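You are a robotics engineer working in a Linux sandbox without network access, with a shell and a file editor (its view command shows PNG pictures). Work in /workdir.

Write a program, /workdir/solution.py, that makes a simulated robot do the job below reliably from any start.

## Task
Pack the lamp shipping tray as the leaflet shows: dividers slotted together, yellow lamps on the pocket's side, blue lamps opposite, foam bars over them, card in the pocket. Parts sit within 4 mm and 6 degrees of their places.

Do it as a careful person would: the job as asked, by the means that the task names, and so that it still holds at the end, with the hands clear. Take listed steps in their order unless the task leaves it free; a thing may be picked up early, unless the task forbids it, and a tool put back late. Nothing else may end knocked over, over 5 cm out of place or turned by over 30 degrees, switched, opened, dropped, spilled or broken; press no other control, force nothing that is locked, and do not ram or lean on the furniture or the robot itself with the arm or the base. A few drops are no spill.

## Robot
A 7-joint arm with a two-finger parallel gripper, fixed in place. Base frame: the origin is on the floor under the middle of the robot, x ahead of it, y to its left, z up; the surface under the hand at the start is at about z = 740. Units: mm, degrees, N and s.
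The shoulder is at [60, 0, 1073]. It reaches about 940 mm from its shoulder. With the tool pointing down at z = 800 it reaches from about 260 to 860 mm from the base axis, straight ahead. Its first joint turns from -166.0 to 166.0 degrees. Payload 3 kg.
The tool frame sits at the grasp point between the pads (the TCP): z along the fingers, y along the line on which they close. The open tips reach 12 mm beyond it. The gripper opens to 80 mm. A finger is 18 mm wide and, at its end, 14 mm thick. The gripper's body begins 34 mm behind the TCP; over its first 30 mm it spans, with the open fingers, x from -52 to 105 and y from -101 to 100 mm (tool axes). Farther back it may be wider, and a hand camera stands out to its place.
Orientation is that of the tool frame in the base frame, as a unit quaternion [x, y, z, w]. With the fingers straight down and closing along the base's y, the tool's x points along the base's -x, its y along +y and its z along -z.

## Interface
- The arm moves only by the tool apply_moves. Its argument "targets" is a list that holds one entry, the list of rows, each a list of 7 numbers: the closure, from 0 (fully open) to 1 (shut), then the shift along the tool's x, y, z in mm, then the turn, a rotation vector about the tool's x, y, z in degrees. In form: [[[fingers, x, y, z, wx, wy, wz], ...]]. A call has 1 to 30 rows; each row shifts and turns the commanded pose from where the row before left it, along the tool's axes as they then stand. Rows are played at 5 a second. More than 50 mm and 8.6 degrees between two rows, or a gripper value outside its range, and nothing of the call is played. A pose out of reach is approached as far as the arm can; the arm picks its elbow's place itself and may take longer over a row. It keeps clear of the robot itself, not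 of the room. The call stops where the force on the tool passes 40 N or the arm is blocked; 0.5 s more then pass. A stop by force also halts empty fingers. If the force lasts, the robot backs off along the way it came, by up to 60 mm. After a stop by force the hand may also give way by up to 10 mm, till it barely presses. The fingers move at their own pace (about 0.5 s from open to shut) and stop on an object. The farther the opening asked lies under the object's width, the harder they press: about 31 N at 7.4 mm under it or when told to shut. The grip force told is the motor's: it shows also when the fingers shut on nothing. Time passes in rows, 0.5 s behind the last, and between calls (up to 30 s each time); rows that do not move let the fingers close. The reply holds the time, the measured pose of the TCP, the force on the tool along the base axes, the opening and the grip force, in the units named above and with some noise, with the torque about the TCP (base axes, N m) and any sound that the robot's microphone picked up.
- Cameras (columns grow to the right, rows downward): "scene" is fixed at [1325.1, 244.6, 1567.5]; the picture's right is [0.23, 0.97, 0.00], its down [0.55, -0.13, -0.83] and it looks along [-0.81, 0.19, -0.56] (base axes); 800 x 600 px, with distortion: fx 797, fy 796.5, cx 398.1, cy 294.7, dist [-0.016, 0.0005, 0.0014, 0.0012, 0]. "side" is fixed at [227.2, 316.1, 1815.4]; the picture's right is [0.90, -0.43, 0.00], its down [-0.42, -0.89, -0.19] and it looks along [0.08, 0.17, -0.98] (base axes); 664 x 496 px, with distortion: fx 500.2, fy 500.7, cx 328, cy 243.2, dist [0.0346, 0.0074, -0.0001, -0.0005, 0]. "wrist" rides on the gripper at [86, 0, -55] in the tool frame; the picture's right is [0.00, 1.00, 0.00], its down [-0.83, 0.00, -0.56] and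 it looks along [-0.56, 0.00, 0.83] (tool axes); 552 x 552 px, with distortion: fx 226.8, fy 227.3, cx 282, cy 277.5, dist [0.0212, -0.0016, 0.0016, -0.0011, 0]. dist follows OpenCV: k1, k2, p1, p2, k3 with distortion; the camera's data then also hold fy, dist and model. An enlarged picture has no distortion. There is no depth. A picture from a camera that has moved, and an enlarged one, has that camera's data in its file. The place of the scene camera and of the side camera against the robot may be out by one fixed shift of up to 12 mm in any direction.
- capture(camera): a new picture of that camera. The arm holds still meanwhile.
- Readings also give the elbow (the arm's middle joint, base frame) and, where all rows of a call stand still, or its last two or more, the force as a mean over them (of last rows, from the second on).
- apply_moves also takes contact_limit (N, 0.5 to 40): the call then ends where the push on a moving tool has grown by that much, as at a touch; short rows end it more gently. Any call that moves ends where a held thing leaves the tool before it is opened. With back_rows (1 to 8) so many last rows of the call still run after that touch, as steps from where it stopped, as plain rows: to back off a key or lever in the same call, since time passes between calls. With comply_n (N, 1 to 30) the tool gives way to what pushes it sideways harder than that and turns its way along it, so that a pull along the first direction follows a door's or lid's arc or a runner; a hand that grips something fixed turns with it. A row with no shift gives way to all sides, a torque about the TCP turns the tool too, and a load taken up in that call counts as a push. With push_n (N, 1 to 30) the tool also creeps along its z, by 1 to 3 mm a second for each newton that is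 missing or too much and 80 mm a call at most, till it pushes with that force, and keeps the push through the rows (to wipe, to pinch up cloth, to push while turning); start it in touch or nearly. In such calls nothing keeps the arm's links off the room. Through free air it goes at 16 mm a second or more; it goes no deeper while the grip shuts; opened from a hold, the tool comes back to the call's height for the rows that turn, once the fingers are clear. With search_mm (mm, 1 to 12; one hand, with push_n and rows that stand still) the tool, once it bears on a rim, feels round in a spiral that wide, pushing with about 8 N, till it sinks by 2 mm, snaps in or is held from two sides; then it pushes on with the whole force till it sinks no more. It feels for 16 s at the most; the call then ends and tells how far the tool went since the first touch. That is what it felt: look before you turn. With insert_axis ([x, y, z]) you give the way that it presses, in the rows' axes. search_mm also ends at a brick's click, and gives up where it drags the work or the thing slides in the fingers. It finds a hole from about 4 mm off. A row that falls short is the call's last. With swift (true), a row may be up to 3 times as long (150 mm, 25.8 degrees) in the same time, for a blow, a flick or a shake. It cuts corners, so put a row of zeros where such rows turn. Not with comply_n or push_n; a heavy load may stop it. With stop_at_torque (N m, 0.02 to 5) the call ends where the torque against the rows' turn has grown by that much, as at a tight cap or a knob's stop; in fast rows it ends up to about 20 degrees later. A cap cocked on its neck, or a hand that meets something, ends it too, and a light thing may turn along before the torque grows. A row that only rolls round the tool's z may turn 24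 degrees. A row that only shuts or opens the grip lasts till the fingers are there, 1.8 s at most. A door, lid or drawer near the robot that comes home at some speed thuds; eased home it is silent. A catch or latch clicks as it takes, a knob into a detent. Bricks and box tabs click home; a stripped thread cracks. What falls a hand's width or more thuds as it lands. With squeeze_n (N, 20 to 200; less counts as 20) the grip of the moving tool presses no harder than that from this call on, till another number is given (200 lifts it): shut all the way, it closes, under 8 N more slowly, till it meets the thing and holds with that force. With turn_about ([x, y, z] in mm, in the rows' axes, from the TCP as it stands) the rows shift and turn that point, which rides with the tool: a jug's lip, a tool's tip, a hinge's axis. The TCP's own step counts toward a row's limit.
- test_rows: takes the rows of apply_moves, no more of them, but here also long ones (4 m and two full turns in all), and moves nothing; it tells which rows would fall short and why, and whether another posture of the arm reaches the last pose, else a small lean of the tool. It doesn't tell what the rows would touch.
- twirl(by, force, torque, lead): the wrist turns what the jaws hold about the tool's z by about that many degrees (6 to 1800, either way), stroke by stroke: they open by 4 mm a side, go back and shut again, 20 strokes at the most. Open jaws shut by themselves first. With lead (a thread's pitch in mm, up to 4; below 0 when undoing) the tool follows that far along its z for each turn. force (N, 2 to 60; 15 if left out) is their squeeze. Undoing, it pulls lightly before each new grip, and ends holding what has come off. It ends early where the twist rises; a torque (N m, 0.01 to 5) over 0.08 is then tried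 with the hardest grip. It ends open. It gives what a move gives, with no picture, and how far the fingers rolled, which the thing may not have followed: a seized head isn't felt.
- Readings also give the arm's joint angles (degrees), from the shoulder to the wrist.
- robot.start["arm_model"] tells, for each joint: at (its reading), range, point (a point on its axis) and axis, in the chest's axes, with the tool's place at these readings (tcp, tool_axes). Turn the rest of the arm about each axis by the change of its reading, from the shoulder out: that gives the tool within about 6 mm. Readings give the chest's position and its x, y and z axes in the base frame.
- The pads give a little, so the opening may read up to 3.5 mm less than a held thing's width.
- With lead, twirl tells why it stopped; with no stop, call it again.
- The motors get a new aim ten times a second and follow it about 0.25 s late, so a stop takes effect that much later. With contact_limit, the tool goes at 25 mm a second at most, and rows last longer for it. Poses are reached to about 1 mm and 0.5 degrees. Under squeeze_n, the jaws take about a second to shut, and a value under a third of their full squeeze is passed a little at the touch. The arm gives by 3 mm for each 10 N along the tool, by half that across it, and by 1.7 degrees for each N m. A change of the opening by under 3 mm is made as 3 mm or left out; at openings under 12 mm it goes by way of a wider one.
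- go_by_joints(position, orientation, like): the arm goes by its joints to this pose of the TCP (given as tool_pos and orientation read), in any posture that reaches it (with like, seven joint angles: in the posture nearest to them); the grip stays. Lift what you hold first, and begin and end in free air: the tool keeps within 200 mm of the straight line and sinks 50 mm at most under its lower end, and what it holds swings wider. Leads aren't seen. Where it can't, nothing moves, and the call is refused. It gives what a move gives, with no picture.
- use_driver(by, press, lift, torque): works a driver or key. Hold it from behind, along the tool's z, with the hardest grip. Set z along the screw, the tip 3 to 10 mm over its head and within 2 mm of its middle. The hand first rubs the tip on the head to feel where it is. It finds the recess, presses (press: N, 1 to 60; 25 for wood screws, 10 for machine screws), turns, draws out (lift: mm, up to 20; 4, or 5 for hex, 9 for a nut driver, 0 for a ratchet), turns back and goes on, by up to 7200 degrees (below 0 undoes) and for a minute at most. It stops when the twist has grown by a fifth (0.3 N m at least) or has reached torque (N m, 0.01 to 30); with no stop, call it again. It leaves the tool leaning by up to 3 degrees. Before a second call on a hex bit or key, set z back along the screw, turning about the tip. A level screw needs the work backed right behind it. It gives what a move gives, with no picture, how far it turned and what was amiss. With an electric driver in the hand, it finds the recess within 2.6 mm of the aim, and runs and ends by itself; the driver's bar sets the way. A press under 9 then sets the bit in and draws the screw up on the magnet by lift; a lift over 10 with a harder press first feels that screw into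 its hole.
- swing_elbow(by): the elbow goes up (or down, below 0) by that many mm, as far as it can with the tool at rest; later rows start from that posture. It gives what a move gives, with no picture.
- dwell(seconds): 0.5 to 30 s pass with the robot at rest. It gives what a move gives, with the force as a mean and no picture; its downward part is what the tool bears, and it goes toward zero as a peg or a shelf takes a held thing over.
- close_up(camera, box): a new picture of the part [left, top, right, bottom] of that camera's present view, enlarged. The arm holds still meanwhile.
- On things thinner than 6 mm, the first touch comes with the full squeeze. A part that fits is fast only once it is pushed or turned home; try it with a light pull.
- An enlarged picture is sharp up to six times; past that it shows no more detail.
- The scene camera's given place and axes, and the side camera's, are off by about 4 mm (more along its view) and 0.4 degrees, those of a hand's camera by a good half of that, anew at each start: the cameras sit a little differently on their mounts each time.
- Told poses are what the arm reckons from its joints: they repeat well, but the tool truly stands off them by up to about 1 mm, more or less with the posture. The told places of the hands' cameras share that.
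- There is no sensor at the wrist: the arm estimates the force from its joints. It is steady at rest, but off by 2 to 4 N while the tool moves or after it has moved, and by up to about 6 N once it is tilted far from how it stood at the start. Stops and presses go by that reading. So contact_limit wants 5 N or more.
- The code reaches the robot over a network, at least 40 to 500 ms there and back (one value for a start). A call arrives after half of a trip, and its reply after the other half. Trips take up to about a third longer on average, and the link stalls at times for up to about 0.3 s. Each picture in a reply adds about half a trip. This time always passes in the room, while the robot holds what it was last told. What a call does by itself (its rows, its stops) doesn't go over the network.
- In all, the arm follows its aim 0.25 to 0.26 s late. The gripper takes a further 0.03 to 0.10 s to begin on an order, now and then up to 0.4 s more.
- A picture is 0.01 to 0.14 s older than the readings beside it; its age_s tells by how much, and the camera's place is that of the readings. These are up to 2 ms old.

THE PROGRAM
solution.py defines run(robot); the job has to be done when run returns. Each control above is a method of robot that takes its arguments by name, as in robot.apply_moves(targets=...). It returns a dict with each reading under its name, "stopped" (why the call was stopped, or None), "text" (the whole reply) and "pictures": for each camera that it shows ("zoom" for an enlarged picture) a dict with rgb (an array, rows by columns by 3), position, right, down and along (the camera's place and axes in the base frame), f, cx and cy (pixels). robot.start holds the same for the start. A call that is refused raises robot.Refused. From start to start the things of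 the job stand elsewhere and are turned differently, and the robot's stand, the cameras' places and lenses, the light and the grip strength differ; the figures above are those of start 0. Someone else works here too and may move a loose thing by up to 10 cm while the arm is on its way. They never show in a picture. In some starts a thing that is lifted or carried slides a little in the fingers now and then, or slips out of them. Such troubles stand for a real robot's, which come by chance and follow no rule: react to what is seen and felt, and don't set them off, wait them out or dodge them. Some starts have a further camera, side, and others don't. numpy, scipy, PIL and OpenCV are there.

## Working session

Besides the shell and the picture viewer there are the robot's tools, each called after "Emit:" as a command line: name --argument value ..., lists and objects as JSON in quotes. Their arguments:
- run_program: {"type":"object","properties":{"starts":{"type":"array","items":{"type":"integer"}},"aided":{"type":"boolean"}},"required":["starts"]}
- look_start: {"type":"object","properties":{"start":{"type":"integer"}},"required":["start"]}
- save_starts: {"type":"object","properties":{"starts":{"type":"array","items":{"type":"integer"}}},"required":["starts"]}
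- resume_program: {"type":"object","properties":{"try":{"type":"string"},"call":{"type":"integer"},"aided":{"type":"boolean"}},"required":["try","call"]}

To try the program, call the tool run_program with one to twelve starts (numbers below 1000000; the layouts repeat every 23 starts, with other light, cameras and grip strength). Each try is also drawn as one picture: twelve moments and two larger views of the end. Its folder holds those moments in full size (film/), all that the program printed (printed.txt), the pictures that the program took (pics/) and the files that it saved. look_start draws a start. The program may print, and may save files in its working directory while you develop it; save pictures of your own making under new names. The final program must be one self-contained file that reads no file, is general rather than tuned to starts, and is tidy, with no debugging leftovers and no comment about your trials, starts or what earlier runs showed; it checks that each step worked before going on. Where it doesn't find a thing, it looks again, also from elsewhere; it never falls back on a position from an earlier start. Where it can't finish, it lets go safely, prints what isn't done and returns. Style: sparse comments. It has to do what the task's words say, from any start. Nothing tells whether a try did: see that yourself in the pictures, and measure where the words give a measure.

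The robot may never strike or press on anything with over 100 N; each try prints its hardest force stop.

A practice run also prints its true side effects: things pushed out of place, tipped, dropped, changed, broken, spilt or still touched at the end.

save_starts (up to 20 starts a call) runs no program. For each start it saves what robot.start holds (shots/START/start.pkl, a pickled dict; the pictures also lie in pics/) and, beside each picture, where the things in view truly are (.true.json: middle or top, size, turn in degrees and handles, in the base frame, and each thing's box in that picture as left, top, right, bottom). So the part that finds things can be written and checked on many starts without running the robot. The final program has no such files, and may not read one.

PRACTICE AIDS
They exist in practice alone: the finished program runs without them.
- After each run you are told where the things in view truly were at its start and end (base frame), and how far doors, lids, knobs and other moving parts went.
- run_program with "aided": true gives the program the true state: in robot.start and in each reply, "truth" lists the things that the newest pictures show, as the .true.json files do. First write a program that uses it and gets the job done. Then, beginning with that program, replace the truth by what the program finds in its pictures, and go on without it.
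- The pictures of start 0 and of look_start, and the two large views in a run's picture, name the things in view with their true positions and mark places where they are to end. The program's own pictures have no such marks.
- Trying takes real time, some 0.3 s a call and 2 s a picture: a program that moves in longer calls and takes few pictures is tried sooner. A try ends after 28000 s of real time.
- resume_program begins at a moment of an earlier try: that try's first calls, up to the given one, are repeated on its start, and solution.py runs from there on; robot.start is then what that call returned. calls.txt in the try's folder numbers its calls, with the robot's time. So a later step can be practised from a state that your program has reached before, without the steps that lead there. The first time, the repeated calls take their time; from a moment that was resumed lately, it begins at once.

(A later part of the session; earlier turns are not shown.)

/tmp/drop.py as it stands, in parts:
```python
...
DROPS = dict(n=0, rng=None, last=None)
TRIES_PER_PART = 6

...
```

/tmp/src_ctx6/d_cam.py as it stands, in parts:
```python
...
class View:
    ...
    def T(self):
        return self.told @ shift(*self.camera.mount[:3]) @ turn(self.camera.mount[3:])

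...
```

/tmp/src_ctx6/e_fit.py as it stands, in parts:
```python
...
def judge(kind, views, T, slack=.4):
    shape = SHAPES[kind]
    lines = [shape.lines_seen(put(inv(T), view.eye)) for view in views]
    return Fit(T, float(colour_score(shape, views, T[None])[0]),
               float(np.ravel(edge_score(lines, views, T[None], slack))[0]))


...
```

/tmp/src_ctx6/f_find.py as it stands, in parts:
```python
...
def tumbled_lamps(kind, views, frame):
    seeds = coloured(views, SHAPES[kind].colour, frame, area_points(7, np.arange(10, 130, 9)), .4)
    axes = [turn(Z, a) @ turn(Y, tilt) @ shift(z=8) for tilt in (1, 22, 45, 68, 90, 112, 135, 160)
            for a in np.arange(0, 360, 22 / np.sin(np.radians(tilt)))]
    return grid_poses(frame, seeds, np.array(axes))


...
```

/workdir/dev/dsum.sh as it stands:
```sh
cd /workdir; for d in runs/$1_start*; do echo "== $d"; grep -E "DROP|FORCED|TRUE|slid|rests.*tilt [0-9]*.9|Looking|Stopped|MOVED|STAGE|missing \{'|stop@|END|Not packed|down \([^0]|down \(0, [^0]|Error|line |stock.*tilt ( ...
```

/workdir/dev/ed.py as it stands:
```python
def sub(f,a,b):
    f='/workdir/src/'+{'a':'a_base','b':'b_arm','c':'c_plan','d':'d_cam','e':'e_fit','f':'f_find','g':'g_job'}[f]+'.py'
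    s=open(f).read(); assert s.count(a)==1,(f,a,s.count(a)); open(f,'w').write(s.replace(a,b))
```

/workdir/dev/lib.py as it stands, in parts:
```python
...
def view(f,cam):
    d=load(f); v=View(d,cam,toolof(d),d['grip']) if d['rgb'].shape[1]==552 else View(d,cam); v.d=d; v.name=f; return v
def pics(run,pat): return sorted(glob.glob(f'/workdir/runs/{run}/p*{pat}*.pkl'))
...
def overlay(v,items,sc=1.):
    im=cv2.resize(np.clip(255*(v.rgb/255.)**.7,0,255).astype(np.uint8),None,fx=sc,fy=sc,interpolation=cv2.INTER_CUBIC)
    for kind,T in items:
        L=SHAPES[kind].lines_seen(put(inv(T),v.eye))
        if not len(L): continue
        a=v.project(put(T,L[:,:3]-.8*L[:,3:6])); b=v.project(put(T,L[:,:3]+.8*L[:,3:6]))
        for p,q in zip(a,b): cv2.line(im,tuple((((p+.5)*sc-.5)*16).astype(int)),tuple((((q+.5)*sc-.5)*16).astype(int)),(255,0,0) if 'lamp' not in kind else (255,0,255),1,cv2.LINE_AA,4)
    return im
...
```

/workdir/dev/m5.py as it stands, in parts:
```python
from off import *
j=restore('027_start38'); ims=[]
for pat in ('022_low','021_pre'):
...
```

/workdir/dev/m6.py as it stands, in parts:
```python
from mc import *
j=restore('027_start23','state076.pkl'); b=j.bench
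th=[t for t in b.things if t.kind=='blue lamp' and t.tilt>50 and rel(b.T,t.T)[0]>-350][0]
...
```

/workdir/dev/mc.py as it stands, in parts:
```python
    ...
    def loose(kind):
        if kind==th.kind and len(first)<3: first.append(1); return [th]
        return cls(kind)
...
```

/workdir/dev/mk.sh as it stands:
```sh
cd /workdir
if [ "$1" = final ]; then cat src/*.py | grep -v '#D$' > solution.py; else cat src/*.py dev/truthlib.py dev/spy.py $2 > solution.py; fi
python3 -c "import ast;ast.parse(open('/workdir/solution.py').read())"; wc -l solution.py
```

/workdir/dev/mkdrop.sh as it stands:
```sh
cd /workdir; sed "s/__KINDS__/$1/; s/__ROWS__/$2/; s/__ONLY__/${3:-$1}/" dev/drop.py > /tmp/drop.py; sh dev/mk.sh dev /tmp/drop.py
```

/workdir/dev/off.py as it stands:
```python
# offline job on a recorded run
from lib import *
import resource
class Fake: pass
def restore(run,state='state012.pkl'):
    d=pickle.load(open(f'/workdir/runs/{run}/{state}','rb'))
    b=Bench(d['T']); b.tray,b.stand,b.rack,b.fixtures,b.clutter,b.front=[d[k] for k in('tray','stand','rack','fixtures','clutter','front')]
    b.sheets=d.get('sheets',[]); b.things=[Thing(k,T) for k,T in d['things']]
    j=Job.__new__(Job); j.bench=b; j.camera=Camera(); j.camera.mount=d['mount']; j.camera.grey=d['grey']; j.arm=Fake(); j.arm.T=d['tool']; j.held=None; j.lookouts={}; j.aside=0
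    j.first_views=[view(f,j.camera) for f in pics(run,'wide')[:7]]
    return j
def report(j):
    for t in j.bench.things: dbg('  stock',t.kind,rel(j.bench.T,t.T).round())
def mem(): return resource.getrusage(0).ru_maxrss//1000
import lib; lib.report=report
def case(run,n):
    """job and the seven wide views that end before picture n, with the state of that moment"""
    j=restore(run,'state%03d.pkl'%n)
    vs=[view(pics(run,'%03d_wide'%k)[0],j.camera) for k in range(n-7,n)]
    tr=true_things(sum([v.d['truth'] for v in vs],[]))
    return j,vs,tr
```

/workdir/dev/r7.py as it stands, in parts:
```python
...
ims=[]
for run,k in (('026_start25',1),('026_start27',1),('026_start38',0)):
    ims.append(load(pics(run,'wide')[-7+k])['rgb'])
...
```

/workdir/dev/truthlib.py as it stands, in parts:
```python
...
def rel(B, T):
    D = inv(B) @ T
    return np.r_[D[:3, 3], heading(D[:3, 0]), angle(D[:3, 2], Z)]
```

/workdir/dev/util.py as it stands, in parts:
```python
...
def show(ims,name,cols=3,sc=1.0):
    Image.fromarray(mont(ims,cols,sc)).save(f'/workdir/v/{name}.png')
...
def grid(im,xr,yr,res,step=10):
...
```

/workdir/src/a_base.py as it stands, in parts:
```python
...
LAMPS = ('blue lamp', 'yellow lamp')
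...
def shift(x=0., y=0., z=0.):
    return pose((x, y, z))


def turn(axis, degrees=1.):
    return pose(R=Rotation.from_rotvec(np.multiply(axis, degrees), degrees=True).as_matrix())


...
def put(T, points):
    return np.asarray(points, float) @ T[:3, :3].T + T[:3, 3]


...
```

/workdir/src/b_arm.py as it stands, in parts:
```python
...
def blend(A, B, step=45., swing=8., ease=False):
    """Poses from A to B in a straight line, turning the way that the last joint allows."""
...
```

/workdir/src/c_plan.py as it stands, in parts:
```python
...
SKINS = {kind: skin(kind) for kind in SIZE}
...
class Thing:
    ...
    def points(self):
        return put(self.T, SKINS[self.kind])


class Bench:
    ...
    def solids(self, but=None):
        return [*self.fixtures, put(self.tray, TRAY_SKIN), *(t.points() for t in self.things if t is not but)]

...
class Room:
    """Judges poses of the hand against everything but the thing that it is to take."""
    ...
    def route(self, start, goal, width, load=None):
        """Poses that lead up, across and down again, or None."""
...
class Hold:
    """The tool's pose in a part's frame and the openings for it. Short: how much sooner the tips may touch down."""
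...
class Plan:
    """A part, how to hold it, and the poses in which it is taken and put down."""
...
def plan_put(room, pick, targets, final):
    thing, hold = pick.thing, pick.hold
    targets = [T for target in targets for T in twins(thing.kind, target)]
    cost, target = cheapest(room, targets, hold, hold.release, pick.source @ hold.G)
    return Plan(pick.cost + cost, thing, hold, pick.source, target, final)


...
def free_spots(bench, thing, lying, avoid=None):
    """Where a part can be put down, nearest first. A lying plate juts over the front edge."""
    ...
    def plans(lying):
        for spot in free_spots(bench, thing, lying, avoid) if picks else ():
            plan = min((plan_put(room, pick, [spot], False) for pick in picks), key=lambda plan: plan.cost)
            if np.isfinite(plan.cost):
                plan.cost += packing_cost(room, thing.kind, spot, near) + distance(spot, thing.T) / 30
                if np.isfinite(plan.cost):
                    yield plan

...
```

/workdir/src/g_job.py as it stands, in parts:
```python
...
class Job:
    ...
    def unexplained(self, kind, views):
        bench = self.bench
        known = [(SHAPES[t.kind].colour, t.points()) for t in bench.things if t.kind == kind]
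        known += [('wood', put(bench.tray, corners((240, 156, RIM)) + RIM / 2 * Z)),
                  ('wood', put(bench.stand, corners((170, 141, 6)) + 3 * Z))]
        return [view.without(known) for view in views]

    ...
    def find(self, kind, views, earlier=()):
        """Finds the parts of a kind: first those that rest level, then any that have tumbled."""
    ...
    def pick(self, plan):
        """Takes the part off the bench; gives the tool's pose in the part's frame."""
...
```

```bash
cd /workdir/dev && cat > /tmp/e.py <<'EOF'
import sys; sys.path.insert(0,'/workdir/dev')
from ed import sub
sub('c','((32, 0), (38, 18), (5, 12), (-43, 30))','((32, 0), (38, 18), (5, 12), (-12, 24))')
sub('c','Hold(G, 32 if z > 0 else 24, spare,','Hold(G, thick, spare,')
sub('c','''        spots = [shift(x, y, height / 2) @ turn(Z, yaw) for x, y, yaw in grid(
            np.arange(bench.front + 15, 140, 20), (0,) if thing.kind in LAMPS else (0, 90))]
''','''        margin, yaws = (65, (0,)) if thing.kind in LAMPS else (15, (0, 90))
        spots = [shift(x, y, height / 2) @ turn(Z, yaw) for x, y, yaw in grid(np.arange(bench.front + margin, 140, 20), yaws)]
''')
sub('c','''        if found := list(itertools.islice(plans(lying), 8)):
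            return min(found, key=lambda plan: plan.cost)
    return Plan()
''','''        found = plans(lying)
        while batch := sorted(itertools.islice(found, 8), key=lambda plan: plan.cost):
            if plan := next(filter(room.carries, batch), None):
                return plan
    return Plan()
''')
sub('c','''                        for T in blend(P, Q, ease=True)]
        return None
''','''                        for T in blend(P, Q, ease=True)]
        return None

    def carries(self, plan):
        G = plan.hold.G
        return self.route(plan.source @ G, plan.above @ G, plan.hold.width, (plan.thing.kind, G)) is not None
''')
sub('g','''        if not Room(self.bench, thing).route(grasp, plan.above @ hold.G, hold.width, (thing.kind, hold.G)):
''','''        if not Room(self.bench, thing).carries(plan):
''')
sub('g','''            rest = self.unexplained(kind, views)
            if kind in LAMPS:
                poses = tumbled_lamps(kind, rest, bench.T)
            else:
                rest = list(map(View.since, rest, earlier)) or rest
''','''            rest = self.unexplained(kind, views)
            rest = list(map(View.since, rest, earlier)) or rest
            if kind in LAMPS:
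                poses = tumbled_lamps(kind, rest, bench.T)
            else:
''')
sub('g','''        here = judge(kind, [view], stays.T)
''','''        here = judge(kind, [view], stays.T, .4 if thing.tilt < 6 else .8)
''')
sub('f','''        points = put(T, SKINS[kind])
        return -7 < points[:, 2].min() - bench.top < 12 or (T[2, 3] > bench.top + 10 and solids.query(points)[0].min() < 15)
''','''        points = put(T, SKINS[kind])
        if points[:, 2].min() < bench.top + 12 and abs(T[2, :3]).max() > .98:
            return points[:, 2].min() > bench.top - 7
        return T[2, 3] > bench.top + 10 and solids.query(points)[0].min() < 15
''')
sub('f','cKDTree(np.vstack(bench.solids()))\n','cKDTree(np.vstack([*bench.solids(), bench.clutter]))\n')
EOF
python3 /tmp/e.py; grep -n "def borne" -B4 -A8 ../src/f_find.py
```

```text
203-def candidates(kind, views, bench, guesses):
204-    """The guesses that hold up in a fit, best first, each with the views that it was fitted in."""
205-    fits, solids = [], cKDTree(np.vstack([*bench.solids(), bench.clutter]))
206-
207:    def borne(T):
208-        points = put(T, SKINS[kind])
209-        if points[:, 2].min() < bench.top + 12 and abs(T[2, :3]).max() > .98:
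210-            return points[:, 2].min() > bench.top - 7
211-        return T[2, 3] > bench.top + 10 and solids.query(points)[0].min() < 15
212-
213-    for T in guesses:
214-        near = best_views(kind, views, T)
215-        f = refine(kind, near, T, bench)
```

```bash
cd /workdir/dev && cat > /tmp/e.py <<'EOF'
import sys; sys.path.insert(0,'/workdir/dev')
from ed import sub
sub('f','cKDTree(np.vstack([*bench.solids(), bench.clutter]))\n','cKDTree(np.vstack(bench.solids()))\n')
sub('f','''        if points[:, 2].min() < bench.top + 12 and abs(T[2, :3]).max() > .98:
            return points[:, 2].min() > bench.top - 7
        return T[2, 3] > bench.top + 10 and solids.query(points)[0].min() < 15
''','''        height, level = points[:, 2].min() - bench.top, abs(T[2, :3]).max() > .97
        return height > -7 and ((height < 12 and level) or solids.query(points)[0].min() < 15)
''')
EOF
python3 /tmp/e.py; cat > m7.py <<'EOF'
from off import *
for run,n in (('027_start23',85),('027_start23',41),('027_start27',38),('027_start27',58),('027_start38',21),('026_start25',86)):
    try: j,vs,tr=case(run,n)
    except Exception as e: print(run,n,e); continue
    b=j.bench; b.things=[t for t in b.things if t not in b.loose('blue lamp')]
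    t0=time.time(); j.find('blue lamp',vs,j.first_views)
    print(run,n,[rel(b.T,t.T).round().tolist() for t in b.loose('blue lamp')],'%.0fs'%(time.time()-t0))
    print('     true',[(rel(b.T,t.T)[:3].round().tolist(),t.raw['tilt']) for t in tr if t.kind=='blue lamp'])
EOF
python3 m7.py; export OMP_NUM_THREADS=1 OPENBLAS_NUM_THREADS=1; (timeout 500 python3 mc.py 0 "range(92)" > /tmp/o0 2>&1 &  timeout 500 python3 mc.py 1 "range(92)" > /tmp/o1 2>&1; wait); cat /tmp/o0 /tmp/o1 | sort -n | grep -v OK;  cat /tmp/o0 /tmp/o1 | wc -l
```

```text
027_start23 85 [[-293.0, -225.0, 16.0, -19.0, 90.0], [-473.0, -210.0, 16.0, 19.0, 90.0]] 9s
     true [([-473.0, -210.0, 15.0], 89), ([-79.0, 32.0, 63.0], 0), ([29.0, 32.0, 63.0], 0), ([-291.0, -225.0, 16.0], 90)]
027_start23 41 [[201.0, -235.0, 57.0, -0.0, 0.0], [-355.0, -181.0, 57.0, -0.0, 0.0], [-468.0, -188.0, 16.0, 8.0, 90.0]] 8s
     true [([-466.0, -188.0, 15.0], 89), ([-79.0, 32.0, 63.0], 0), ([202.0, -236.0, 57.0], 0), ([-353.0, -181.0, 57.0], 0)]
027_start27 38 [[-348.0, 150.0, 57.0, 45.0, 0.0], [-73.0, -176.0, 16.0, -84.0, 90.0]] 13s
     true [([-74.0, -176.0, 16.0], 90), ([-433.0, -685.0, -725.0], 89), ([-349.0, 154.0, 57.0], 0), ([-80.0, 34.0, 63.0], 0)]
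027_start27 58 [[-235.0, 14.0, 50.0, -139.0, 90.0]] 13s
     true [([-28.0, 34.0, 63.0], 0), ([-433.0, -685.0, -725.0], 89), ([-235.0, 15.0, 50.0], 89), ([-81.0, 34.0, 63.0], 0)]
027_start38 21 [[-293.0, 219.0, 57.0, 45.0, 0.0], [-339.0, 2.0, 57.0, 45.0, 0.0], [-267.0, -81.0, 65.0, 45.0, 0.0], [169.0, -230.0, 16.0, -135.0, 90.0]] 9s
     true [([-341.0, 4.0, 57.0], 0), ([-267.0, -80.0, 65.0], 0), ([-294.0, 221.0, 57.0], 0), ([170.0, -229.0, 14.0], 88)]
026_start25 86 [[-227.0, -42.0, 50.0, -43.0, 90.0]] 8s
     true [([29.0, 34.0, 63.0], 0), ([82.0, 34.0, 63.0], 0), ([-80.0, 32.0, 63.0], 0), ([-226.0, -42.0, 50.0], 89)]
1 FAIL [-238.  253.   16.] head 152 dist 870 C48 12s
3 FAIL [-244.  145.   16.] head 156 dist 868 C84 10s
10 FAIL [-69. 131.  16.] head 134 dist 814  1s
20 FAIL [-228.  157.   16.] head 166 dist 888  1s
24 FAIL [-250.  238.   16.] head 146 dist 860 C48 12s
26 FAIL [-204.  115.   16.] head -163 dist 825 C85 S104 36s
32 FAIL [-254.  106.   16.] head -154 dist 816  4s
44 FAIL [-149.  -44.   16.] head -99 dist 637 C73 7s
51 FAIL [-327.  248.   16.] head 111 dist 940  1s
63 FAIL [-163.  148.   16.] head 146 dist 832 C70 C57 18s
72 FAIL [-285.  205.   16.] head 112 dist 939  1s
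73 FAIL [-313.  174.   16.] head 109 dist 897 C87 10s
74 FAIL [-105.  131.   16.] head -36 dist 745 C47 C55 C48 30s
80 FAIL [-108.  148.   16.] head 105 dist 868  1s
86 FAIL [-260.  182.   16.] head 123 dist 891  1s
92
```

```bash
cd /workdir/dev && cat > /tmp/e.py <<'EOF'
import sys; sys.path.insert(0,'/workdir/dev')
from ed import sub
sub('c','((32, 0), (38, 18), (5, 12), (-12, 24))','((32, 0), (38, 18), (5, 12), (-12, 24), (-43, 40))')
sub('c','Hold(G, thick, spare, cost, abs(lean) < 45 and z > 30)','Hold(G, thick if z > -30 else 24, spare, cost, abs(lean) < 45 and z > 30)')
sub('c','''    def plans(lying):
        for spot in free_spots(bench, thing, lying, avoid) if picks else ():
            plan = min((plan_put(room, pick, [spot], False) for pick in picks), key=lambda plan: plan.cost)
''','''    def plans(lying):
        steady = [pick for pick in picks if lying or pick.hold.G[2, 3] > -30]
        for spot in free_spots(bench, thing, lying, avoid) if steady else ():
            plan = min((plan_put(room, pick, [spot], False) for pick in steady), key=lambda plan: plan.cost)
''')
EOF
python3 /tmp/e.py; sed -i 's/^TRIES_PER_PART = 6/TRIES_PER_PART = 9/' drop.py; sh mkdrop.sh "('blue lamp','yellow lamp')" "(3,12)" "('long divider','short divider','blue lamp','yellow lamp')"
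```

```text
2074 solution.py
```

Emit:
run_program --starts '[88,67,68,70]' --aided true

```text
start 88: the program ran to its end; ended at 1765 s after 1057 calls; force stops 0; side effects: none; picture: runs/028_start88/film.png
truly, at the start (base frame, mm): long divider middle [741.0, 231.0, 765.0], turned 53.0 degrees; short divider middle [638.0, 310.0, 771.0], turned 45.0 degrees; short divider middle [661.0, 286.0, 771.0], turned 45.0 degrees; short divider middle [684.0, 263.0, 771.0], turned 45.0 degrees; green batch card middle [614.0, 333.0, 783.0], turned 45.0 degrees; yellow stick lamp middle [211.0, 511.0, 797.0], turned -115.0 degrees; yellow stick lamp middle [286.0, 754.0, 797.0], turned -111.0 degrees; yellow stick lamp middle [276.0, 458.0, 797.0], turned 125.0 degrees; yellow stick lamp middle [412.0, 824.0, 797.0], turned 173.0 degrees; pink foam bar middle [368.0, 331.0, 749.0], turned -48.0 degrees; blue stick lamp middle [233.0, 583.0, 805.0], turned -45.0 degrees; blue stick lamp middle [533.0, 667.0, 797.0], turned -11.0 degrees; blue stick lamp middle [110.0, 613.0, 797.0], turned 79.0 degrees; blue stick lamp middle [453.0, 719.0, 797.0], turned -77.0 degrees; pink foam bar middle [431.0, 402.0, 749.0], turned -45.0 degrees; remote middle [680.0, 76.0, 748.0], turned -48.0 degrees
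truly, at the end (base frame, mm): long divider middle [523.0, 495.0, 799.0], turned 135.0 degrees; short divider middle [486.0, 533.0, 799.0], turned 45.0 degrees; short divider middle [562.0, 458.0, 799.0], turned 46.0 degrees; short divider middle [523.0, 495.0, 799.0], turned 45.0 degrees; green batch card middle [614.0, 333.0, 783.0], turned 45.0 degrees; yellow stick lamp middle [442.0, 528.0, 803.0], turned -115.0 degrees; yellow stick lamp middle [558.0, 415.0, 803.0], turned -51.0 degrees; yellow stick lamp middle [481.0, 490.0, 803.0], turned -172.0 degrees; yellow stick lamp middle [516.0, 677.0, 754.0], turned -114.0 degrees; pink foam bar middle [431.0, 271.0, 749.0], turned -34.0 degrees; blue stick lamp middle [565.0, 499.0, 803.0], turned 30.0 degrees; blue stick lamp middle [526.0, 537.0, 803.0], turned -110.0 degrees; blue stick lamp middle [489.0, 575.0, 803.0], turned 79.0 degrees; blue stick lamp middle [604.0, 462.0, 803.0], turned 13.0 degrees; pink foam bar middle [431.0, 402.0, 749.0], turned -45.0 degrees; lamp shipping tray middle [520.0, 492.0, 775.0], turned -45.0 degrees

start 67: the program ran to its end; ended at 1115 s after 646 calls; force stops 0; side effects: ship blue2 on the floor; picture: runs/028_start67/film.png
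truly, at the start (base frame, mm): long divider middle [779.0, 169.0, 771.0], turned 45.0 degrees; short divider middle [709.0, 239.0, 771.0], turned 45.0 degrees; short divider middle [732.0, 216.0, 771.0], turned 45.0 degrees; short divider middle [755.0, 192.0, 771.0], turned 45.0 degrees; green batch card middle [685.0, 262.0, 783.0], turned 45.0 degrees; yellow stick lamp middle [472.0, 520.0, 797.0], turned -135.0 degrees; yellow stick lamp middle [387.0, 712.0, 797.0], turned -141.0 degrees; yellow stick lamp middle [365.0, 375.0, 797.0], turned 8.0 degrees; yellow stick lamp middle [329.0, 672.0, 797.0], turned -129.0 degrees; pink foam bar middle [521.0, 171.0, 749.0], turned 125.0 degrees; blue stick lamp middle [547.0, 753.0, 797.0], turned 158.0 degrees; blue stick lamp middle [221.0, 577.0, 797.0], turned 82.0 degrees; blue stick lamp middle [244.0, 455.0, 797.0], turned -167.0 degrees; blue stick lamp middle [276.0, 611.0, 797.0], turned 134.0 degrees; pink foam bar middle [501.0, 332.0, 749.0], turned -45.0 degrees; lamp shipping tray middle [591.0, 422.0, 775.0], turned -45.0 degrees
truly, at the end (base frame, mm): long divider middle [594.0, 424.0, 799.0], turned 135.0 degrees; short divider middle [556.0, 462.0, 799.0], turned 45.0 degrees; short divider middle [633.0, 386.0, 799.0], turned 45.0 degrees; short divider middle [594.0, 424.0, 799.0], turned 45.0 degrees; green batch card middle [685.0, 262.0, 783.0], turned 45.0 degrees; yellow stick lamp middle [472.0, 520.0, 797.0], turned -135.0 degrees; yellow stick lamp middle [387.0, 712.0, 797.0], turned -141.0 degrees; yellow stick lamp middle [365.0, 375.0, 797.0], turned 8.0 degrees; yellow stick lamp middle [329.0, 672.0, 797.0], turned -129.0 degrees; pink foam bar middle [521.0, 171.0,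 749.0], turned 125.0 degrees; blue stick lamp middle [599.0, 466.0, 803.0], turned -142.0 degrees; blue stick lamp middle [636.0, 429.0, 803.0], turned 176.0 degrees; blue stick lamp middle [10.0, 262.0, 15.0], turned 93.0 degrees; blue stick lamp middle [560.0, 504.0, 803.0], turned 134.0 degrees; pink foam bar middle [501.0, 332.0, 749.0], turned -45.0 degrees; green lead middle [96.0, 726.0, 742.0]

start 68: the program ran to its end; ended at 1654 s after 1193 calls; force stops 0; side effects: none; picture: runs/028_start68/film.png
truly, at the start (base frame, mm): long divider middle [779.0, 98.0, 771.0], turned 45.0 degrees; short divider middle [709.0, 168.0, 771.0], turned 45.0 degrees; short divider middle [732.0, 145.0, 771.0], turned 45.0 degrees; short divider middle [755.0, 122.0, 771.0], turned 45.0 degrees; green batch card middle [685.0, 192.0, 783.0], turned 45.0 degrees; yellow stick lamp middle [330.0, 337.0, 797.0], turned -28.0 degrees; yellow stick lamp middle [575.0, 550.0, 797.0], turned -126.0 degrees; yellow stick lamp middle [438.0, 483.0, 805.0], turned -45.0 degrees; yellow stick lamp middle [189.0, 450.0, 797.0], turned 174.0 degrees; pink foam bar middle [442.0, 196.0, 749.0], turned -49.0 degrees; blue stick lamp middle [292.0, 561.0, 797.0], turned -21.0 degrees; blue stick lamp middle [347.0, 486.0, 805.0], turned -45.0 degrees; blue stick lamp middle [399.0, 633.0, 797.0], turned -13.0 degrees; blue stick lamp middle [340.0, 603.0, 797.0], turned 25.0 degrees; pink foam bar middle [470.0, 289.0, 749.0], turned -42.0 degrees; lamp shipping tray middle [591.0, 351.0, 775.0], turned -45.0 degrees
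truly, at the end (base frame, mm): long divider middle [594.0, 353.0, 799.0], turned 135.0 degrees; short divider middle [594.0, 353.0, 799.0], turned 45.0 degrees; short divider middle [633.0, 315.0, 799.0], turned 45.0 degrees; short divider middle [556.0, 391.0, 799.0], turned 45.0 degrees; green batch card middle [685.0, 192.0, 783.0], turned 45.0 degrees; yellow stick lamp middle [330.0, 337.0, 797.0], turned -28.0 degrees; yellow stick lamp middle [575.0, 550.0, 797.0], turned -126.0 degrees; yellow stick lamp middle [438.0, 483.0, 805.0], turned -45.0 degrees; yellow stick lamp middle [189.0, 450.0, 797.0], turned 174.0 degrees; pink foam bar middle [442.0, 196.0, 749.0], turned -49.0 degrees; blue stick lamp middle [598.0, 396.0, 803.0], turned -50.0 degrees; blue stick lamp middle [675.0, 319.0, 803.0], turned 120.0 degrees; blue stick lamp middle [636.0, 357.0, 803.0], turned -12.0 degrees; blue stick lamp middle [559.0, 434.0, 803.0], turned 26.0 degrees; pink foam bar middle [470.0, 289.0, 749.0], turned -42.0 degrees; lamp shipping tray middle [591.0, 350.0, 775.0], turned -45.0 degrees

start 70: the program ran to its end; ended at 2860 s after 1868 calls; force stops 0; side effects: ship yellow0 on the floor; picture: runs/028_start70/film.png
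truly, at the start (base frame, mm): long divider middle [676.0, 139.0, 742.0], turned 48.0 degrees; short divider middle [567.0, 239.0, 771.0], turned 45.0 degrees; short divider middle [590.0, 216.0, 771.0], turned 45.0 degrees; short divider middle [614.0, 192.0, 771.0], turned 45.0 degrees; green batch card middle [544.0, 262.0, 783.0], turned 45.0 degrees; yellow stick lamp middle [55.0, 514.0, 797.0], turned 37.0 degrees; yellow stick lamp middle [254.0, 701.0, 797.0], turned -21.0 degrees; yellow stick lamp middle [426.0, 641.0, 797.0], turned 53.0 degrees; yellow stick lamp middle [137.0, 603.0, 797.0], turned -20.0 degrees; pink foam bar middle [304.0, 278.0, 749.0], turned -37.0 degrees; blue stick lamp middle [479.0, 730.0, 797.0], turned -118.0 degrees; blue stick lamp middle [179.0, 380.0, 797.0], turned 91.0 degrees; blue stick lamp middle [250.0, 600.0, 805.0], turned -45.0 degrees; blue stick lamp middle [205.0, 668.0, 797.0], turned 107.0 degrees; pink foam bar middle [360.0, 332.0, 749.0], turned -45.0 degrees; yellow lead middle [73.0, 660.0, 743.0]
truly, at the end (base frame, mm): long divider middle [452.0, 425.0, 799.0], turned 135.0 degrees; short divider middle [490.0, 387.0, 799.0], turned 45.0 degrees; short divider middle [453.0, 425.0, 799.0], turned 45.0 degrees; short divider middle [415.0, 463.0, 799.0], turned 45.0 degrees; green batch card middle [544.0, 262.0, 783.0], turned 45.0 degrees; yellow stick lamp middle [-275.0, 324.0, 15.0], turned -41.0 degrees; yellow stick lamp middle [448.0, 382.0, 803.0], turned -22.0 degrees; yellow stick lamp middle [371.0, 459.0, 803.0], turned 53.0 degrees; yellow stick lamp middle [411.0, 421.0, 803.0], turned 14.0 degrees; pink foam bar middle [304.0, 278.0, 749.0], turned -37.0 degrees; blue stick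 lamp middle [457.0, 467.0, 803.0], turned 33.0 degrees; blue stick lamp middle [533.0, 390.0, 803.0], turned 16.0 degrees; blue stick lamp middle [419.0, 506.0, 803.0], turned -45.0 degrees; blue stick lamp middle [495.0, 429.0, 803.0], turned -147.0 degrees; pink foam bar middle [360.0, 332.0, 749.0], turned -45.0 degrees; green lead middle [-45.0, 726.0, 742.0]
```

```bash
cd /workdir && sh dev/dsum.sh 028 135 48 | grep -v "stock\|held thing"
```

```text
== runs/028_start67
DROP blue lamp row 6 at [-342. -137. 240.]
 TRUE blue lamp [-336. -223. 16. -154.] 90
DROP blue lamp row 5 at [-269. -226. 241.]
 TRUE blue lamp [-336. -223. 16. -154.] 90
 TRUE blue lamp [-298. -527. -725. 138.] 89
 missing {'blue lamp': 1} front -275.0 [call 232 p46 t381
 missing {'blue lamp': 1} front -275.0 [call 281 p56 t458
blue lamp STAGE cost 98 G [0. 0. 5.] [ -0. -90. 0.] from [-337. -223. 16. -64. 90.] to [-340. -210. 57. 30. 0.] [call 302 p60 t511
DROP blue lamp row 4 at [-333. -228. 154.]
 TRUE blue lamp [-335. -223. 16. -157.] 90
 TRUE blue lamp [-298. -527. -725. 138.] 89
blue lamp STAGE cost 93 G [0. 0. 5.] [ -0. -90. 0.] from [-335. -223. 16. 113. 90.] to [-340. -210. 57. 30. 0.] [call 350 p69 t576
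blue lamp STAGE cost 184 G [ 6. 0. 32.] [ -0. 110. -0.] from [ 407. -59. 16. -175. 90.] to [-320. -200. 16. -29. 90.] [call 393 p77 t67
 MOVED by [ -37.6 10.1 -45. -121. 98. ] err[ 373.3 -138.3 -9.4] tilt 22/0
Looking again: the blue lamp is not where it was
 TRUE blue lamp [-298. -527. -725. 138.] 89
blue lamp STAGE cost 194 G [ 6. 0. 32.] [ -0. 110. -0.] from [ 407. -59. 16. -106. 90.] to [-320. -200. 16. -29. 90.] [call 446 p91 t77
Looking again: the blue lamp is not where it was
 TRUE blue lamp [-298. -527. -725. 138.] 89
 missing {'blue lamp': 1} front -275.0 [call 488 p100 t851
 missing {'blue lamp': 1} front -275.0 [call 531 p110 t913
Looking again: no blue lamp in sight
 TRUE blue lamp [-298. -527. -725. 138.] 89
blue lamp STAGE cost 187 G [ 0. 0. -12.] [-0. 90. 0.] from [407. -58. 16. 93. 90.] to [ 320. -200. 16. 106. 90.] [call 567 p117 t964
Looking again: the blue lamp is not where it was
 TRUE blue lamp [-298. -527. -725. 138.] 89
 missing {'blue lamp': 1} front -275.0 [call 599 p125 t1032
 missing {'blue lamp': 1} front -275.0 [call 644 p135 t1098
Looking again: no blue lamp in sight
Not packed: 1 x blue lamp, 4 x yellow lamp
END [call 646 p135 t1115
== runs/028_start68
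DROP blue lamp row 7 at [-208. -43. 241.]
 TRUE blue lamp [-439. -75. 18. -92.] 87
 TRUE blue lamp [-341. -65. 15. 135.] 89
DROP blue lamp row 5 at [-336. 61. 241.]
 TRUE blue lamp [-439. -75. 18. -92.] 87
 TRUE blue lamp [-341. -65. 15. 135.] 89
DROP blue lamp row 10 at [-319. -105. 174.]
 TRUE blue lamp [-385. -78. 17. -64.] 86
 TRUE blue lamp [-338. -72. 15. 139.] 89
blue lamp STAGE cost 106 G [ 0. 0. 32.] [ -0. -90. 0.] from [-384. -78. 16. -136. 90.] to [-360. -149. 57. -15. 0.] [call 308 p59 t478
blue lamp STAGE cost 81 G [ 0. 0. 32.] [ -0. -90. 0.] from [-336. -71. 16. -130. 90.] to [-340. -69. 57. -0. 0.] [call 351 p67 t576
DROP blue lamp row 4 at [-358. -97. 155.]
 TRUE blue lamp [-323. -87. 15. -15.] 89
blue lamp STAGE cost 221 G [ 6. 0. 38.] [-0. 80. 0.] from [-321. -86. 16. 163. 90.] to [ 340. -209. 57. -90. 0.] [call 397 p76 t633
Looking again: something is in the way at the yellow lamp
 missing {'yellow lamp': 1} front -274.0 [call 493 p93 t788
 missing {'yellow lamp': 1} front -274.0 [call 551 p103 t854
Looking again: something is in the way at the yellow lamp
 missing {'yellow lamp': 1} front -274.0 [call 607 p112 t918
 missing {'yellow lamp': 1} front -274.0 [call 665 p122 t988
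Looking again: something is in the way at the yellow lamp
 missing {'yellow lamp': 1} front -274.0 [call 722 p131 t1065
Looking again: something is in the way at the yellow lamp
 missing {'yellow lamp': 1} front -274.0 [call 837 p150 t1208
 missing {'yellow lamp': 1} front -274.0 [call 895 p160 t1273
Looking again: something is in the way at the yellow lamp
Looking again: something is in the way at the yellow lamp
Looking again: something is in the way at the yellow lamp
Looking again: something is in the way at the yellow lamp
 missing {'yellow lamp': 1} front -274.0 [call 1119 p196 t1558
 missing {'yellow lamp': 1} front -274.0 [call 1179 p206 t1628
Looking again: something is in the way at the yellow lamp
Not packed: 4 x yellow lamp
END [call 1193 p208 t1654
== runs/028_start70
 TRUE long divider [361. -43. 2. 93.] 90
long divider STAGE cost 120 G [108.5 7.5 0. ] [ -0. -127. -127.] from [361. -43. 2. 92. 90.] to [ 340. -258. 2. 90. 90.] [call 42 p12 t
 rests e0.74 c0.67 [-0.1 0. -1.3 -0. 0.2] err[-0.7 0.2 0. ] tilt 90/90 true err[0.6 0.3 0. ] tilt 90/90
DROP blue lamp row 6 at [-240. -11. 241.]
DROP blue lamp row 9 at [-238. 8. 240.]
 TRUE blue lamp [-421. 7. 24. 109.] 76
 missing {'blue lamp': 1} front -274.0 [call 258 p49 t432
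 missing {'blue lamp': 1} front -274.0 [call 307 p59 t504
DROP blue lamp row 5 at [-197. 235. 241.]
 TRUE blue lamp [-421. 7. 24. 109.] 76
 missing {'blue lamp': 1} front -274.0 [call 379 p72 t614
 missing {'blue lamp': 1} front -274.0 [call 427 p82 t685
Looking again: no blue lamp in sight
 TRUE blue lamp [-421. 7. 24. 109.] 76
 missing {'blue lamp': 1} front -274.0 [call 478 p93 t769
 missing {'blue lamp': 1} front -274.0 [call 525 p103 t837
Looking again: no blue lamp in sight
 TRUE blue lamp [-421. 7. 24. 109.] 76
 missing {'blue lamp': 1} front -274.0 [call 561 p110 t891
blue lamp STAGE cost 124 G [ 6. 0. 32.] [-0. 55. 0.] from [-421. 6. 25. -46. 77.] to [-480. -189. 57. 60. 0.] [call 606 p120 t959
DROP blue lamp row 9 at [-457. -32. 197.]
 TRUE yellow lamp [-443. -585. -725. 4.] 89
 TRUE yellow lamp [-319. -156. 15. 15.] 89
 TRUE blue lamp [-377. -103. 16. 137.] 87
 missing {'yellow lamp': 1} front -274.0 [call 654 p129 t1044
 missing {'yellow lamp': 1} front -274.0 [call 701 p139 t1124
blue lamp STAGE cost 118 G [-6. 0. 32.] [ -0. -90. 0.] from [-377. -103. 16. 50. 90.] to [-380. -109. 57. 30. 0.] [call 701 p139 t1124
DROP yellow lamp row 5 at [-335. 55. 240.]
 TRUE yellow lamp [-443. -585. -725. 4.] 89
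 TRUE yellow lamp [-319. -156. 15. 15.] 89
 missing {'yellow lamp': 1} front -274.0 [call 795 p156 t1277
 missing {'yellow lamp': 1} front -274.0 [call 846 p166 t1358
DROP yellow lamp row 5 at [-326. 53. 240.]
 TRUE yellow lamp [-443. -585. -725. 4.] 89
 TRUE yellow lamp [-319. -156. 15. 15.] 89
 missing {'yellow lamp': 1} front -274.0 [call 915 p179 t1460
 missing {'yellow lamp': 1} front -274.0 [call 960 p189 t1537
yellow lamp STAGE cost 140 G [-6. 0. 38.] [ -0. -90. 0.] from [-320. -155. 16. 16. 90.] to [-340. -149. 57. 15. 0.] [call 982 p193 t158
== runs/028_start88
Looking again: the divider is not down
 TRUE long divider [ -3. -0. 77. 180.] 9
Looking again: the divider is not down
 TRUE short divider [-55. -0. 79. 90.] 11
DROP blue lamp row 6 at [-369. -203. 241.]
DROP blue lamp row 9 at [-139. -65. 242.]
 TRUE blue lamp [ -95. -21. 79. -115.] 138
blue lamp STAGE cost 212 G [ 0. 0. -43.] [ -0. 110. -0.] from [-96. -20. 81. -93. 138.] to [-340. -200. 16. 61. 90.] [call 351 p64 t553
DROP blue lamp row 9 at [-99. 112. 240.]
 TRUE blue lamp [-344. -204. 15. 175.] 89
DROP blue lamp row 4 at [-348. -241. 191.]
 TRUE blue lamp [-346. -204. 15. 176.] 89
Looking again: no free way for the blue lamp
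 TRUE blue lamp [-346. -204. 15. 176.] 89
DROP yellow lamp row 7 at [-214. -187. 241.]
DROP yellow lamp row 3 at [-150. -200. 215.]
 TRUE yellow lamp [-106. -253. 16. -106.] 91
DROP yellow lamp row 10 at [-208. 98. 242.]
 TRUE yellow lamp [-106. -253. 16. -106.] 91
 TRUE yellow lamp [-169. 107. 14. -72.] 88
yellow lamp STAGE cost 100 G [ 0. 0. 32.] [ -0. -68. 0.] from [-107. -253. 16. -16. 90.] to [-140. -150. 57. -15. 0.] [call 765 p142 t1
yellow lamp STAGE SLIDE cost 128 G [-29.8 5.8 15. ] [-62. -79. 79.] from [-170. 106. 16. 18. 90.] to [-134. 124. 16. 18. 90.] [call 807
 slid None rise -1.8 [-2.3 0.6 5.9] [-123.2 134.7 43.8 108. 165.8]
Looking again: no yellow lamp within reach
 TRUE yellow lamp [-133. 124. 14. -69.] 88
Looking again: no yellow lamp within reach
 TRUE yellow lamp [-133. 124. 14. -69.] 88
Looking again: no yellow lamp within reach
 TRUE yellow lamp [-133. 124. 14. -69.] 88
Looking again: no yellow lamp within reach
 TRUE yellow lamp [-133. 124. 14. -69.] 88
Looking again: no yellow lamp within reach
 TRUE yellow lamp [-133. 124. 14. -69.] 88
Looking again: no yellow lamp within reach
```

```bash
cd /workdir && grep -n "" runs/028_start68/printed.txt | grep -v ":       " | awk -F: '$1>0' | sed -n '/call 4[3-9][0-9] /,$p' | head -48 | cut -c1-190; grep "       yellow lamp" runs/028_start68/printed.txt | head -8
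```

```text
361:yellow lamp packs cost 38 G [ 0.  0. 38.] [-0.  0.  0.] from [-202.  -19.   65. -135.    0.] to [ -81.  -33.   63. -135.    0.] [call 441 p84 t732 real 489 cpu 184 562MB]
362:   look e0.71 c0.35 shift [-0.4 -0.   0. ] err[ 0.2 -0.4  0. ] tilt 0/0
363:   look e0.70 c0.42 shift [0.2 0.2 0. ] err[ 0.3 -0.2  0. ] tilt 0/0
364:Looking again: something is in the way at the yellow lamp
365:[call 453 p86 t751 real 494 cpu 184 562MB]
395:  stock yellow lamp [-202.  -20.   65.   45.    0.] err[ 0.2 -1.1  0. ] tilt 0/0
396:  stock yellow lamp [-152.  126.   57.   45.    0.] err[1.1 0.6 0. ] tilt 0/0
397:  stock yellow lamp [-174. -198.   57.   45.    0.] err[ 1.2 -0.   0. ] tilt 0/0
398:  stock foam bar [   4. -219.    9.  176.    0.] err[1.  0.3 0. ] tilt 0/0
399:  stock foam bar [ -42. -133.    9.    2.    0.] err[0.9 0.1 0. ] tilt 0/0
400:  stock card [179. -50.  44.  90.   0.] err[ 1.3 -0.4  0.5] tilt 0/0
401:  missing {'yellow lamp': 1} front -274.0 [call 493 p93 t788 real 529 cpu 202 562MB]
417:  stock yellow lamp [-202.  -20.   65.   45.    0.] err[ 0.2 -1.1  0. ] tilt 0/0
418:  stock yellow lamp [-152.  126.   57.   45.    0.] err[1.1 0.6 0. ] tilt 0/0
419:  stock yellow lamp [-174. -198.   57.   45.    0.] err[ 1.2 -0.   0. ] tilt 0/0
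420:  stock foam bar [   4. -219.    9.  176.    0.] err[1.  0.3 0. ] tilt 0/0
421:  stock foam bar [ -42. -133.    9.    2.    0.] err[0.9 0.1 0. ] tilt 0/0
422:  stock card [179. -50.  44.  90.   0.] err[ 1.3 -0.4  0.5] tilt 0/0
423:  missing {'yellow lamp': 1} front -274.0 [call 551 p103 t854 real 564 cpu 211 614MB]
424:yellow lamp packs cost 38 G [ 0.  0. 38.] [-0.  0.  0.] from [-202.  -20.   65.  -90.    0.] to [-81. -33.  63. -90.   0.] [call 551 p103 t854 real 575 cpu 217 614MB]
425:   look e0.70 c0.25 shift [0.3 0.1 0. ] err[ 0.3 -0.7  0. ] tilt 0/0
426:   look e0.68 c0.35 shift [0.3 0.5 0. ] err[ 0.2 -0.1  0. ] tilt 0/0
427:Looking again: something is in the way at the yellow lamp
428:[call 564 p105 t879 real 581 cpu 217 614MB]
458:  stock yellow lamp [-152.  127.   57.   45.    0.] err[1.2 1.  0. ] tilt 0/0
459:  stock yellow lamp [-202.  -19.   65.   45.    0.] err[ 0.7 -0.3  0. ] tilt 0/0
460:  stock yellow lamp [-174. -198.   57.   45.    0.] err[1.6 0.3 0. ] tilt 0/0
461:  stock foam bar [   4. -219.    9.  176.    0.] err[0.9 0.3 0. ] tilt 0/0
462:  stock foam bar [ -42. -133.    9.    3.    0.] err[1.1 0.2 0. ] tilt 0/0
463:  stock card [179. -50.  44.  90.   0.] err[ 1.4 -0.4  0.5] tilt 0/0
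464:  missing {'yellow lamp': 1} front -274.0 [call 607 p112 t918 real 632 cpu 240 614MB]
480:  stock yellow lamp [-152.  127.   57.   45.    0.] err[1.2 1.  0. ] tilt 0/0
481:  stock yellow lamp [-202.  -19.   65.   45.    0.] err[ 0.7 -0.3  0. ] tilt 0/0
482:  stock yellow lamp [-174. -198.   57.   45.    0.] err[1.6 0.3 0. ] tilt 0/0
483:  stock foam bar [   4. -219.    9.  176.    0.] err[0.9 0.3 0. ] tilt 0/0
484:  stock foam bar [ -42. -133.    9.    3.    0.] err[1.1 0.2 0. ] tilt 0/0
485:  stock card [179. -50.  44.  90.   0.] err[ 1.4 -0.4  0.5] tilt 0/0
486:  missing {'yellow lamp': 1} front -274.0 [call 665 p122 t988 real 656 cpu 248 614MB]
487:yellow lamp packs cost 38 G [ 0.  0. 38.] [-0.  0.  0.] from [-152.  127.   57.  -90.    0.] to [-81. -33.  63. -90.   0.] [call 665 p122 t988 real 666 cpu 254 614MB]
488:   look e0.56 c0.56 shift [-0.2  0.1  0. ] err[1. 1. 0.] tilt 0/0
489:   look e0.65 c0.55 shift [-0.4  0.1  0. ] err[0.7 0.8 0. ] tilt 0/0
490:Looking again: something is in the way at the yellow lamp
491:[call 679 p124 t1026 real 674 cpu 254 614MB]
521:  stock yellow lamp [-152.  126.   57.   45.    0.] err[0.8 0.3 0. ] tilt 0/0
522:  stock yellow lamp [-202.  -19.   65.   45.    0.] err[ 0.3 -0.4  0. ] tilt 0/0
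523:  stock yellow lamp [-174. -198.   57.   45.    0.] err[1.7 0.3 0. ] tilt 0/0
524:  stock foam bar [   4. -218.    9.  176.    0.] err[1.1 0.4 0. ] tilt 0/0
525:  stock foam bar [ -42. -133.    9.    3.    0.] err[0.5 0.3 0. ] tilt 0/0
       yellow lamp [-152.  126.   57.   45.    0.] e0.64 c0.76
       yellow lamp [-202.  -19.   65.   45.    0.] e0.69 c0.63
       yellow lamp [-355. -218.   57.   45.    0.] e0.72 c0.56
       yellow lamp [-174. -198.   57.   45.    0.] e0.65 c0.53
       yellow lamp [-457.  -12.   57.   45.    0.] e0.13 c0.26
       yellow lamp [-152.  126.   57.   45.    0.] e0.64 c0.76
       yellow lamp [-152.  126.   57.   45.    0.] e0.64 c0.76
       yellow lamp [-452. -133.   57.   45.    0.] e0.09 c0.13
```

```bash
cd /workdir && sed -n '448,454p;558,565p' runs/028_start68/calls.txt | cut -c1-330; sed -n '366,394p' runs/028_start68/printed.txt | head -12 | cut -c1-100; cd dev; cat > m5.py <<'EOF'
from off import *
r='028_start68'; j=restore(r); ims=[]
for pat in ('084_pre','085_low','088_wide','089_wide'):
    v=view(pics(r,pat)[0],j.camera)
    ims.append(cv2.resize(overlay(v,[]),(480,480)))
show(ims,'m5',2)
EOF
python3 m5.py
```

```text
448 745.9 s close_up
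449 746.9 s apply_moves
450 747.7 s apply_moves
451 748.5 s apply_moves
452 749.7 s apply_moves
453 750.8 s apply_moves
454 752.8 s apply_moves
558 873.4 s close_up
559 874.4 s apply_moves
560 875.2 s apply_moves
561 876.0 s apply_moves
562 877.4 s apply_moves
563 878.2 s apply_moves
564 879.2 s apply_moves
565 881.2 s apply_moves
       yellow lamp [-152.  126.   57.   45.    0.] e0.61 c0.72
       yellow lamp [-202.  -20.   65.   45.    0.] e0.70 c0.59
       yellow lamp [-174. -198.   57.   45.    0.] e0.66 c0.53
       yellow lamp [-400.  -16.   55.   53.   18.] e0.22 c0.42
       yellow lamp [-152.  126.   57.   45.    0.] e0.61 c0.72
       yellow lamp [-124.  115.   57.   45.    0.] e0.15 c0.15
       yellow lamp [-393.  -22.   58.   46.   25.] e0.21 c0.46
       yellow lamp [ 392. -198.   53.   41.   13.] e0.21 c0.19
       yellow lamp [-402.  -18.   36.  -60.  132.] e0.26 c0.42
       yellow lamp [-384.  -15.   34.   -5.  135.] e0.19 c0.32
       yellow lamp [-393.  -19.   53.  -60.  143.] e0.22 c0.34
       yellow lamp [-383.  -13.   40.    4.  130.] e0.17 c0.44
```

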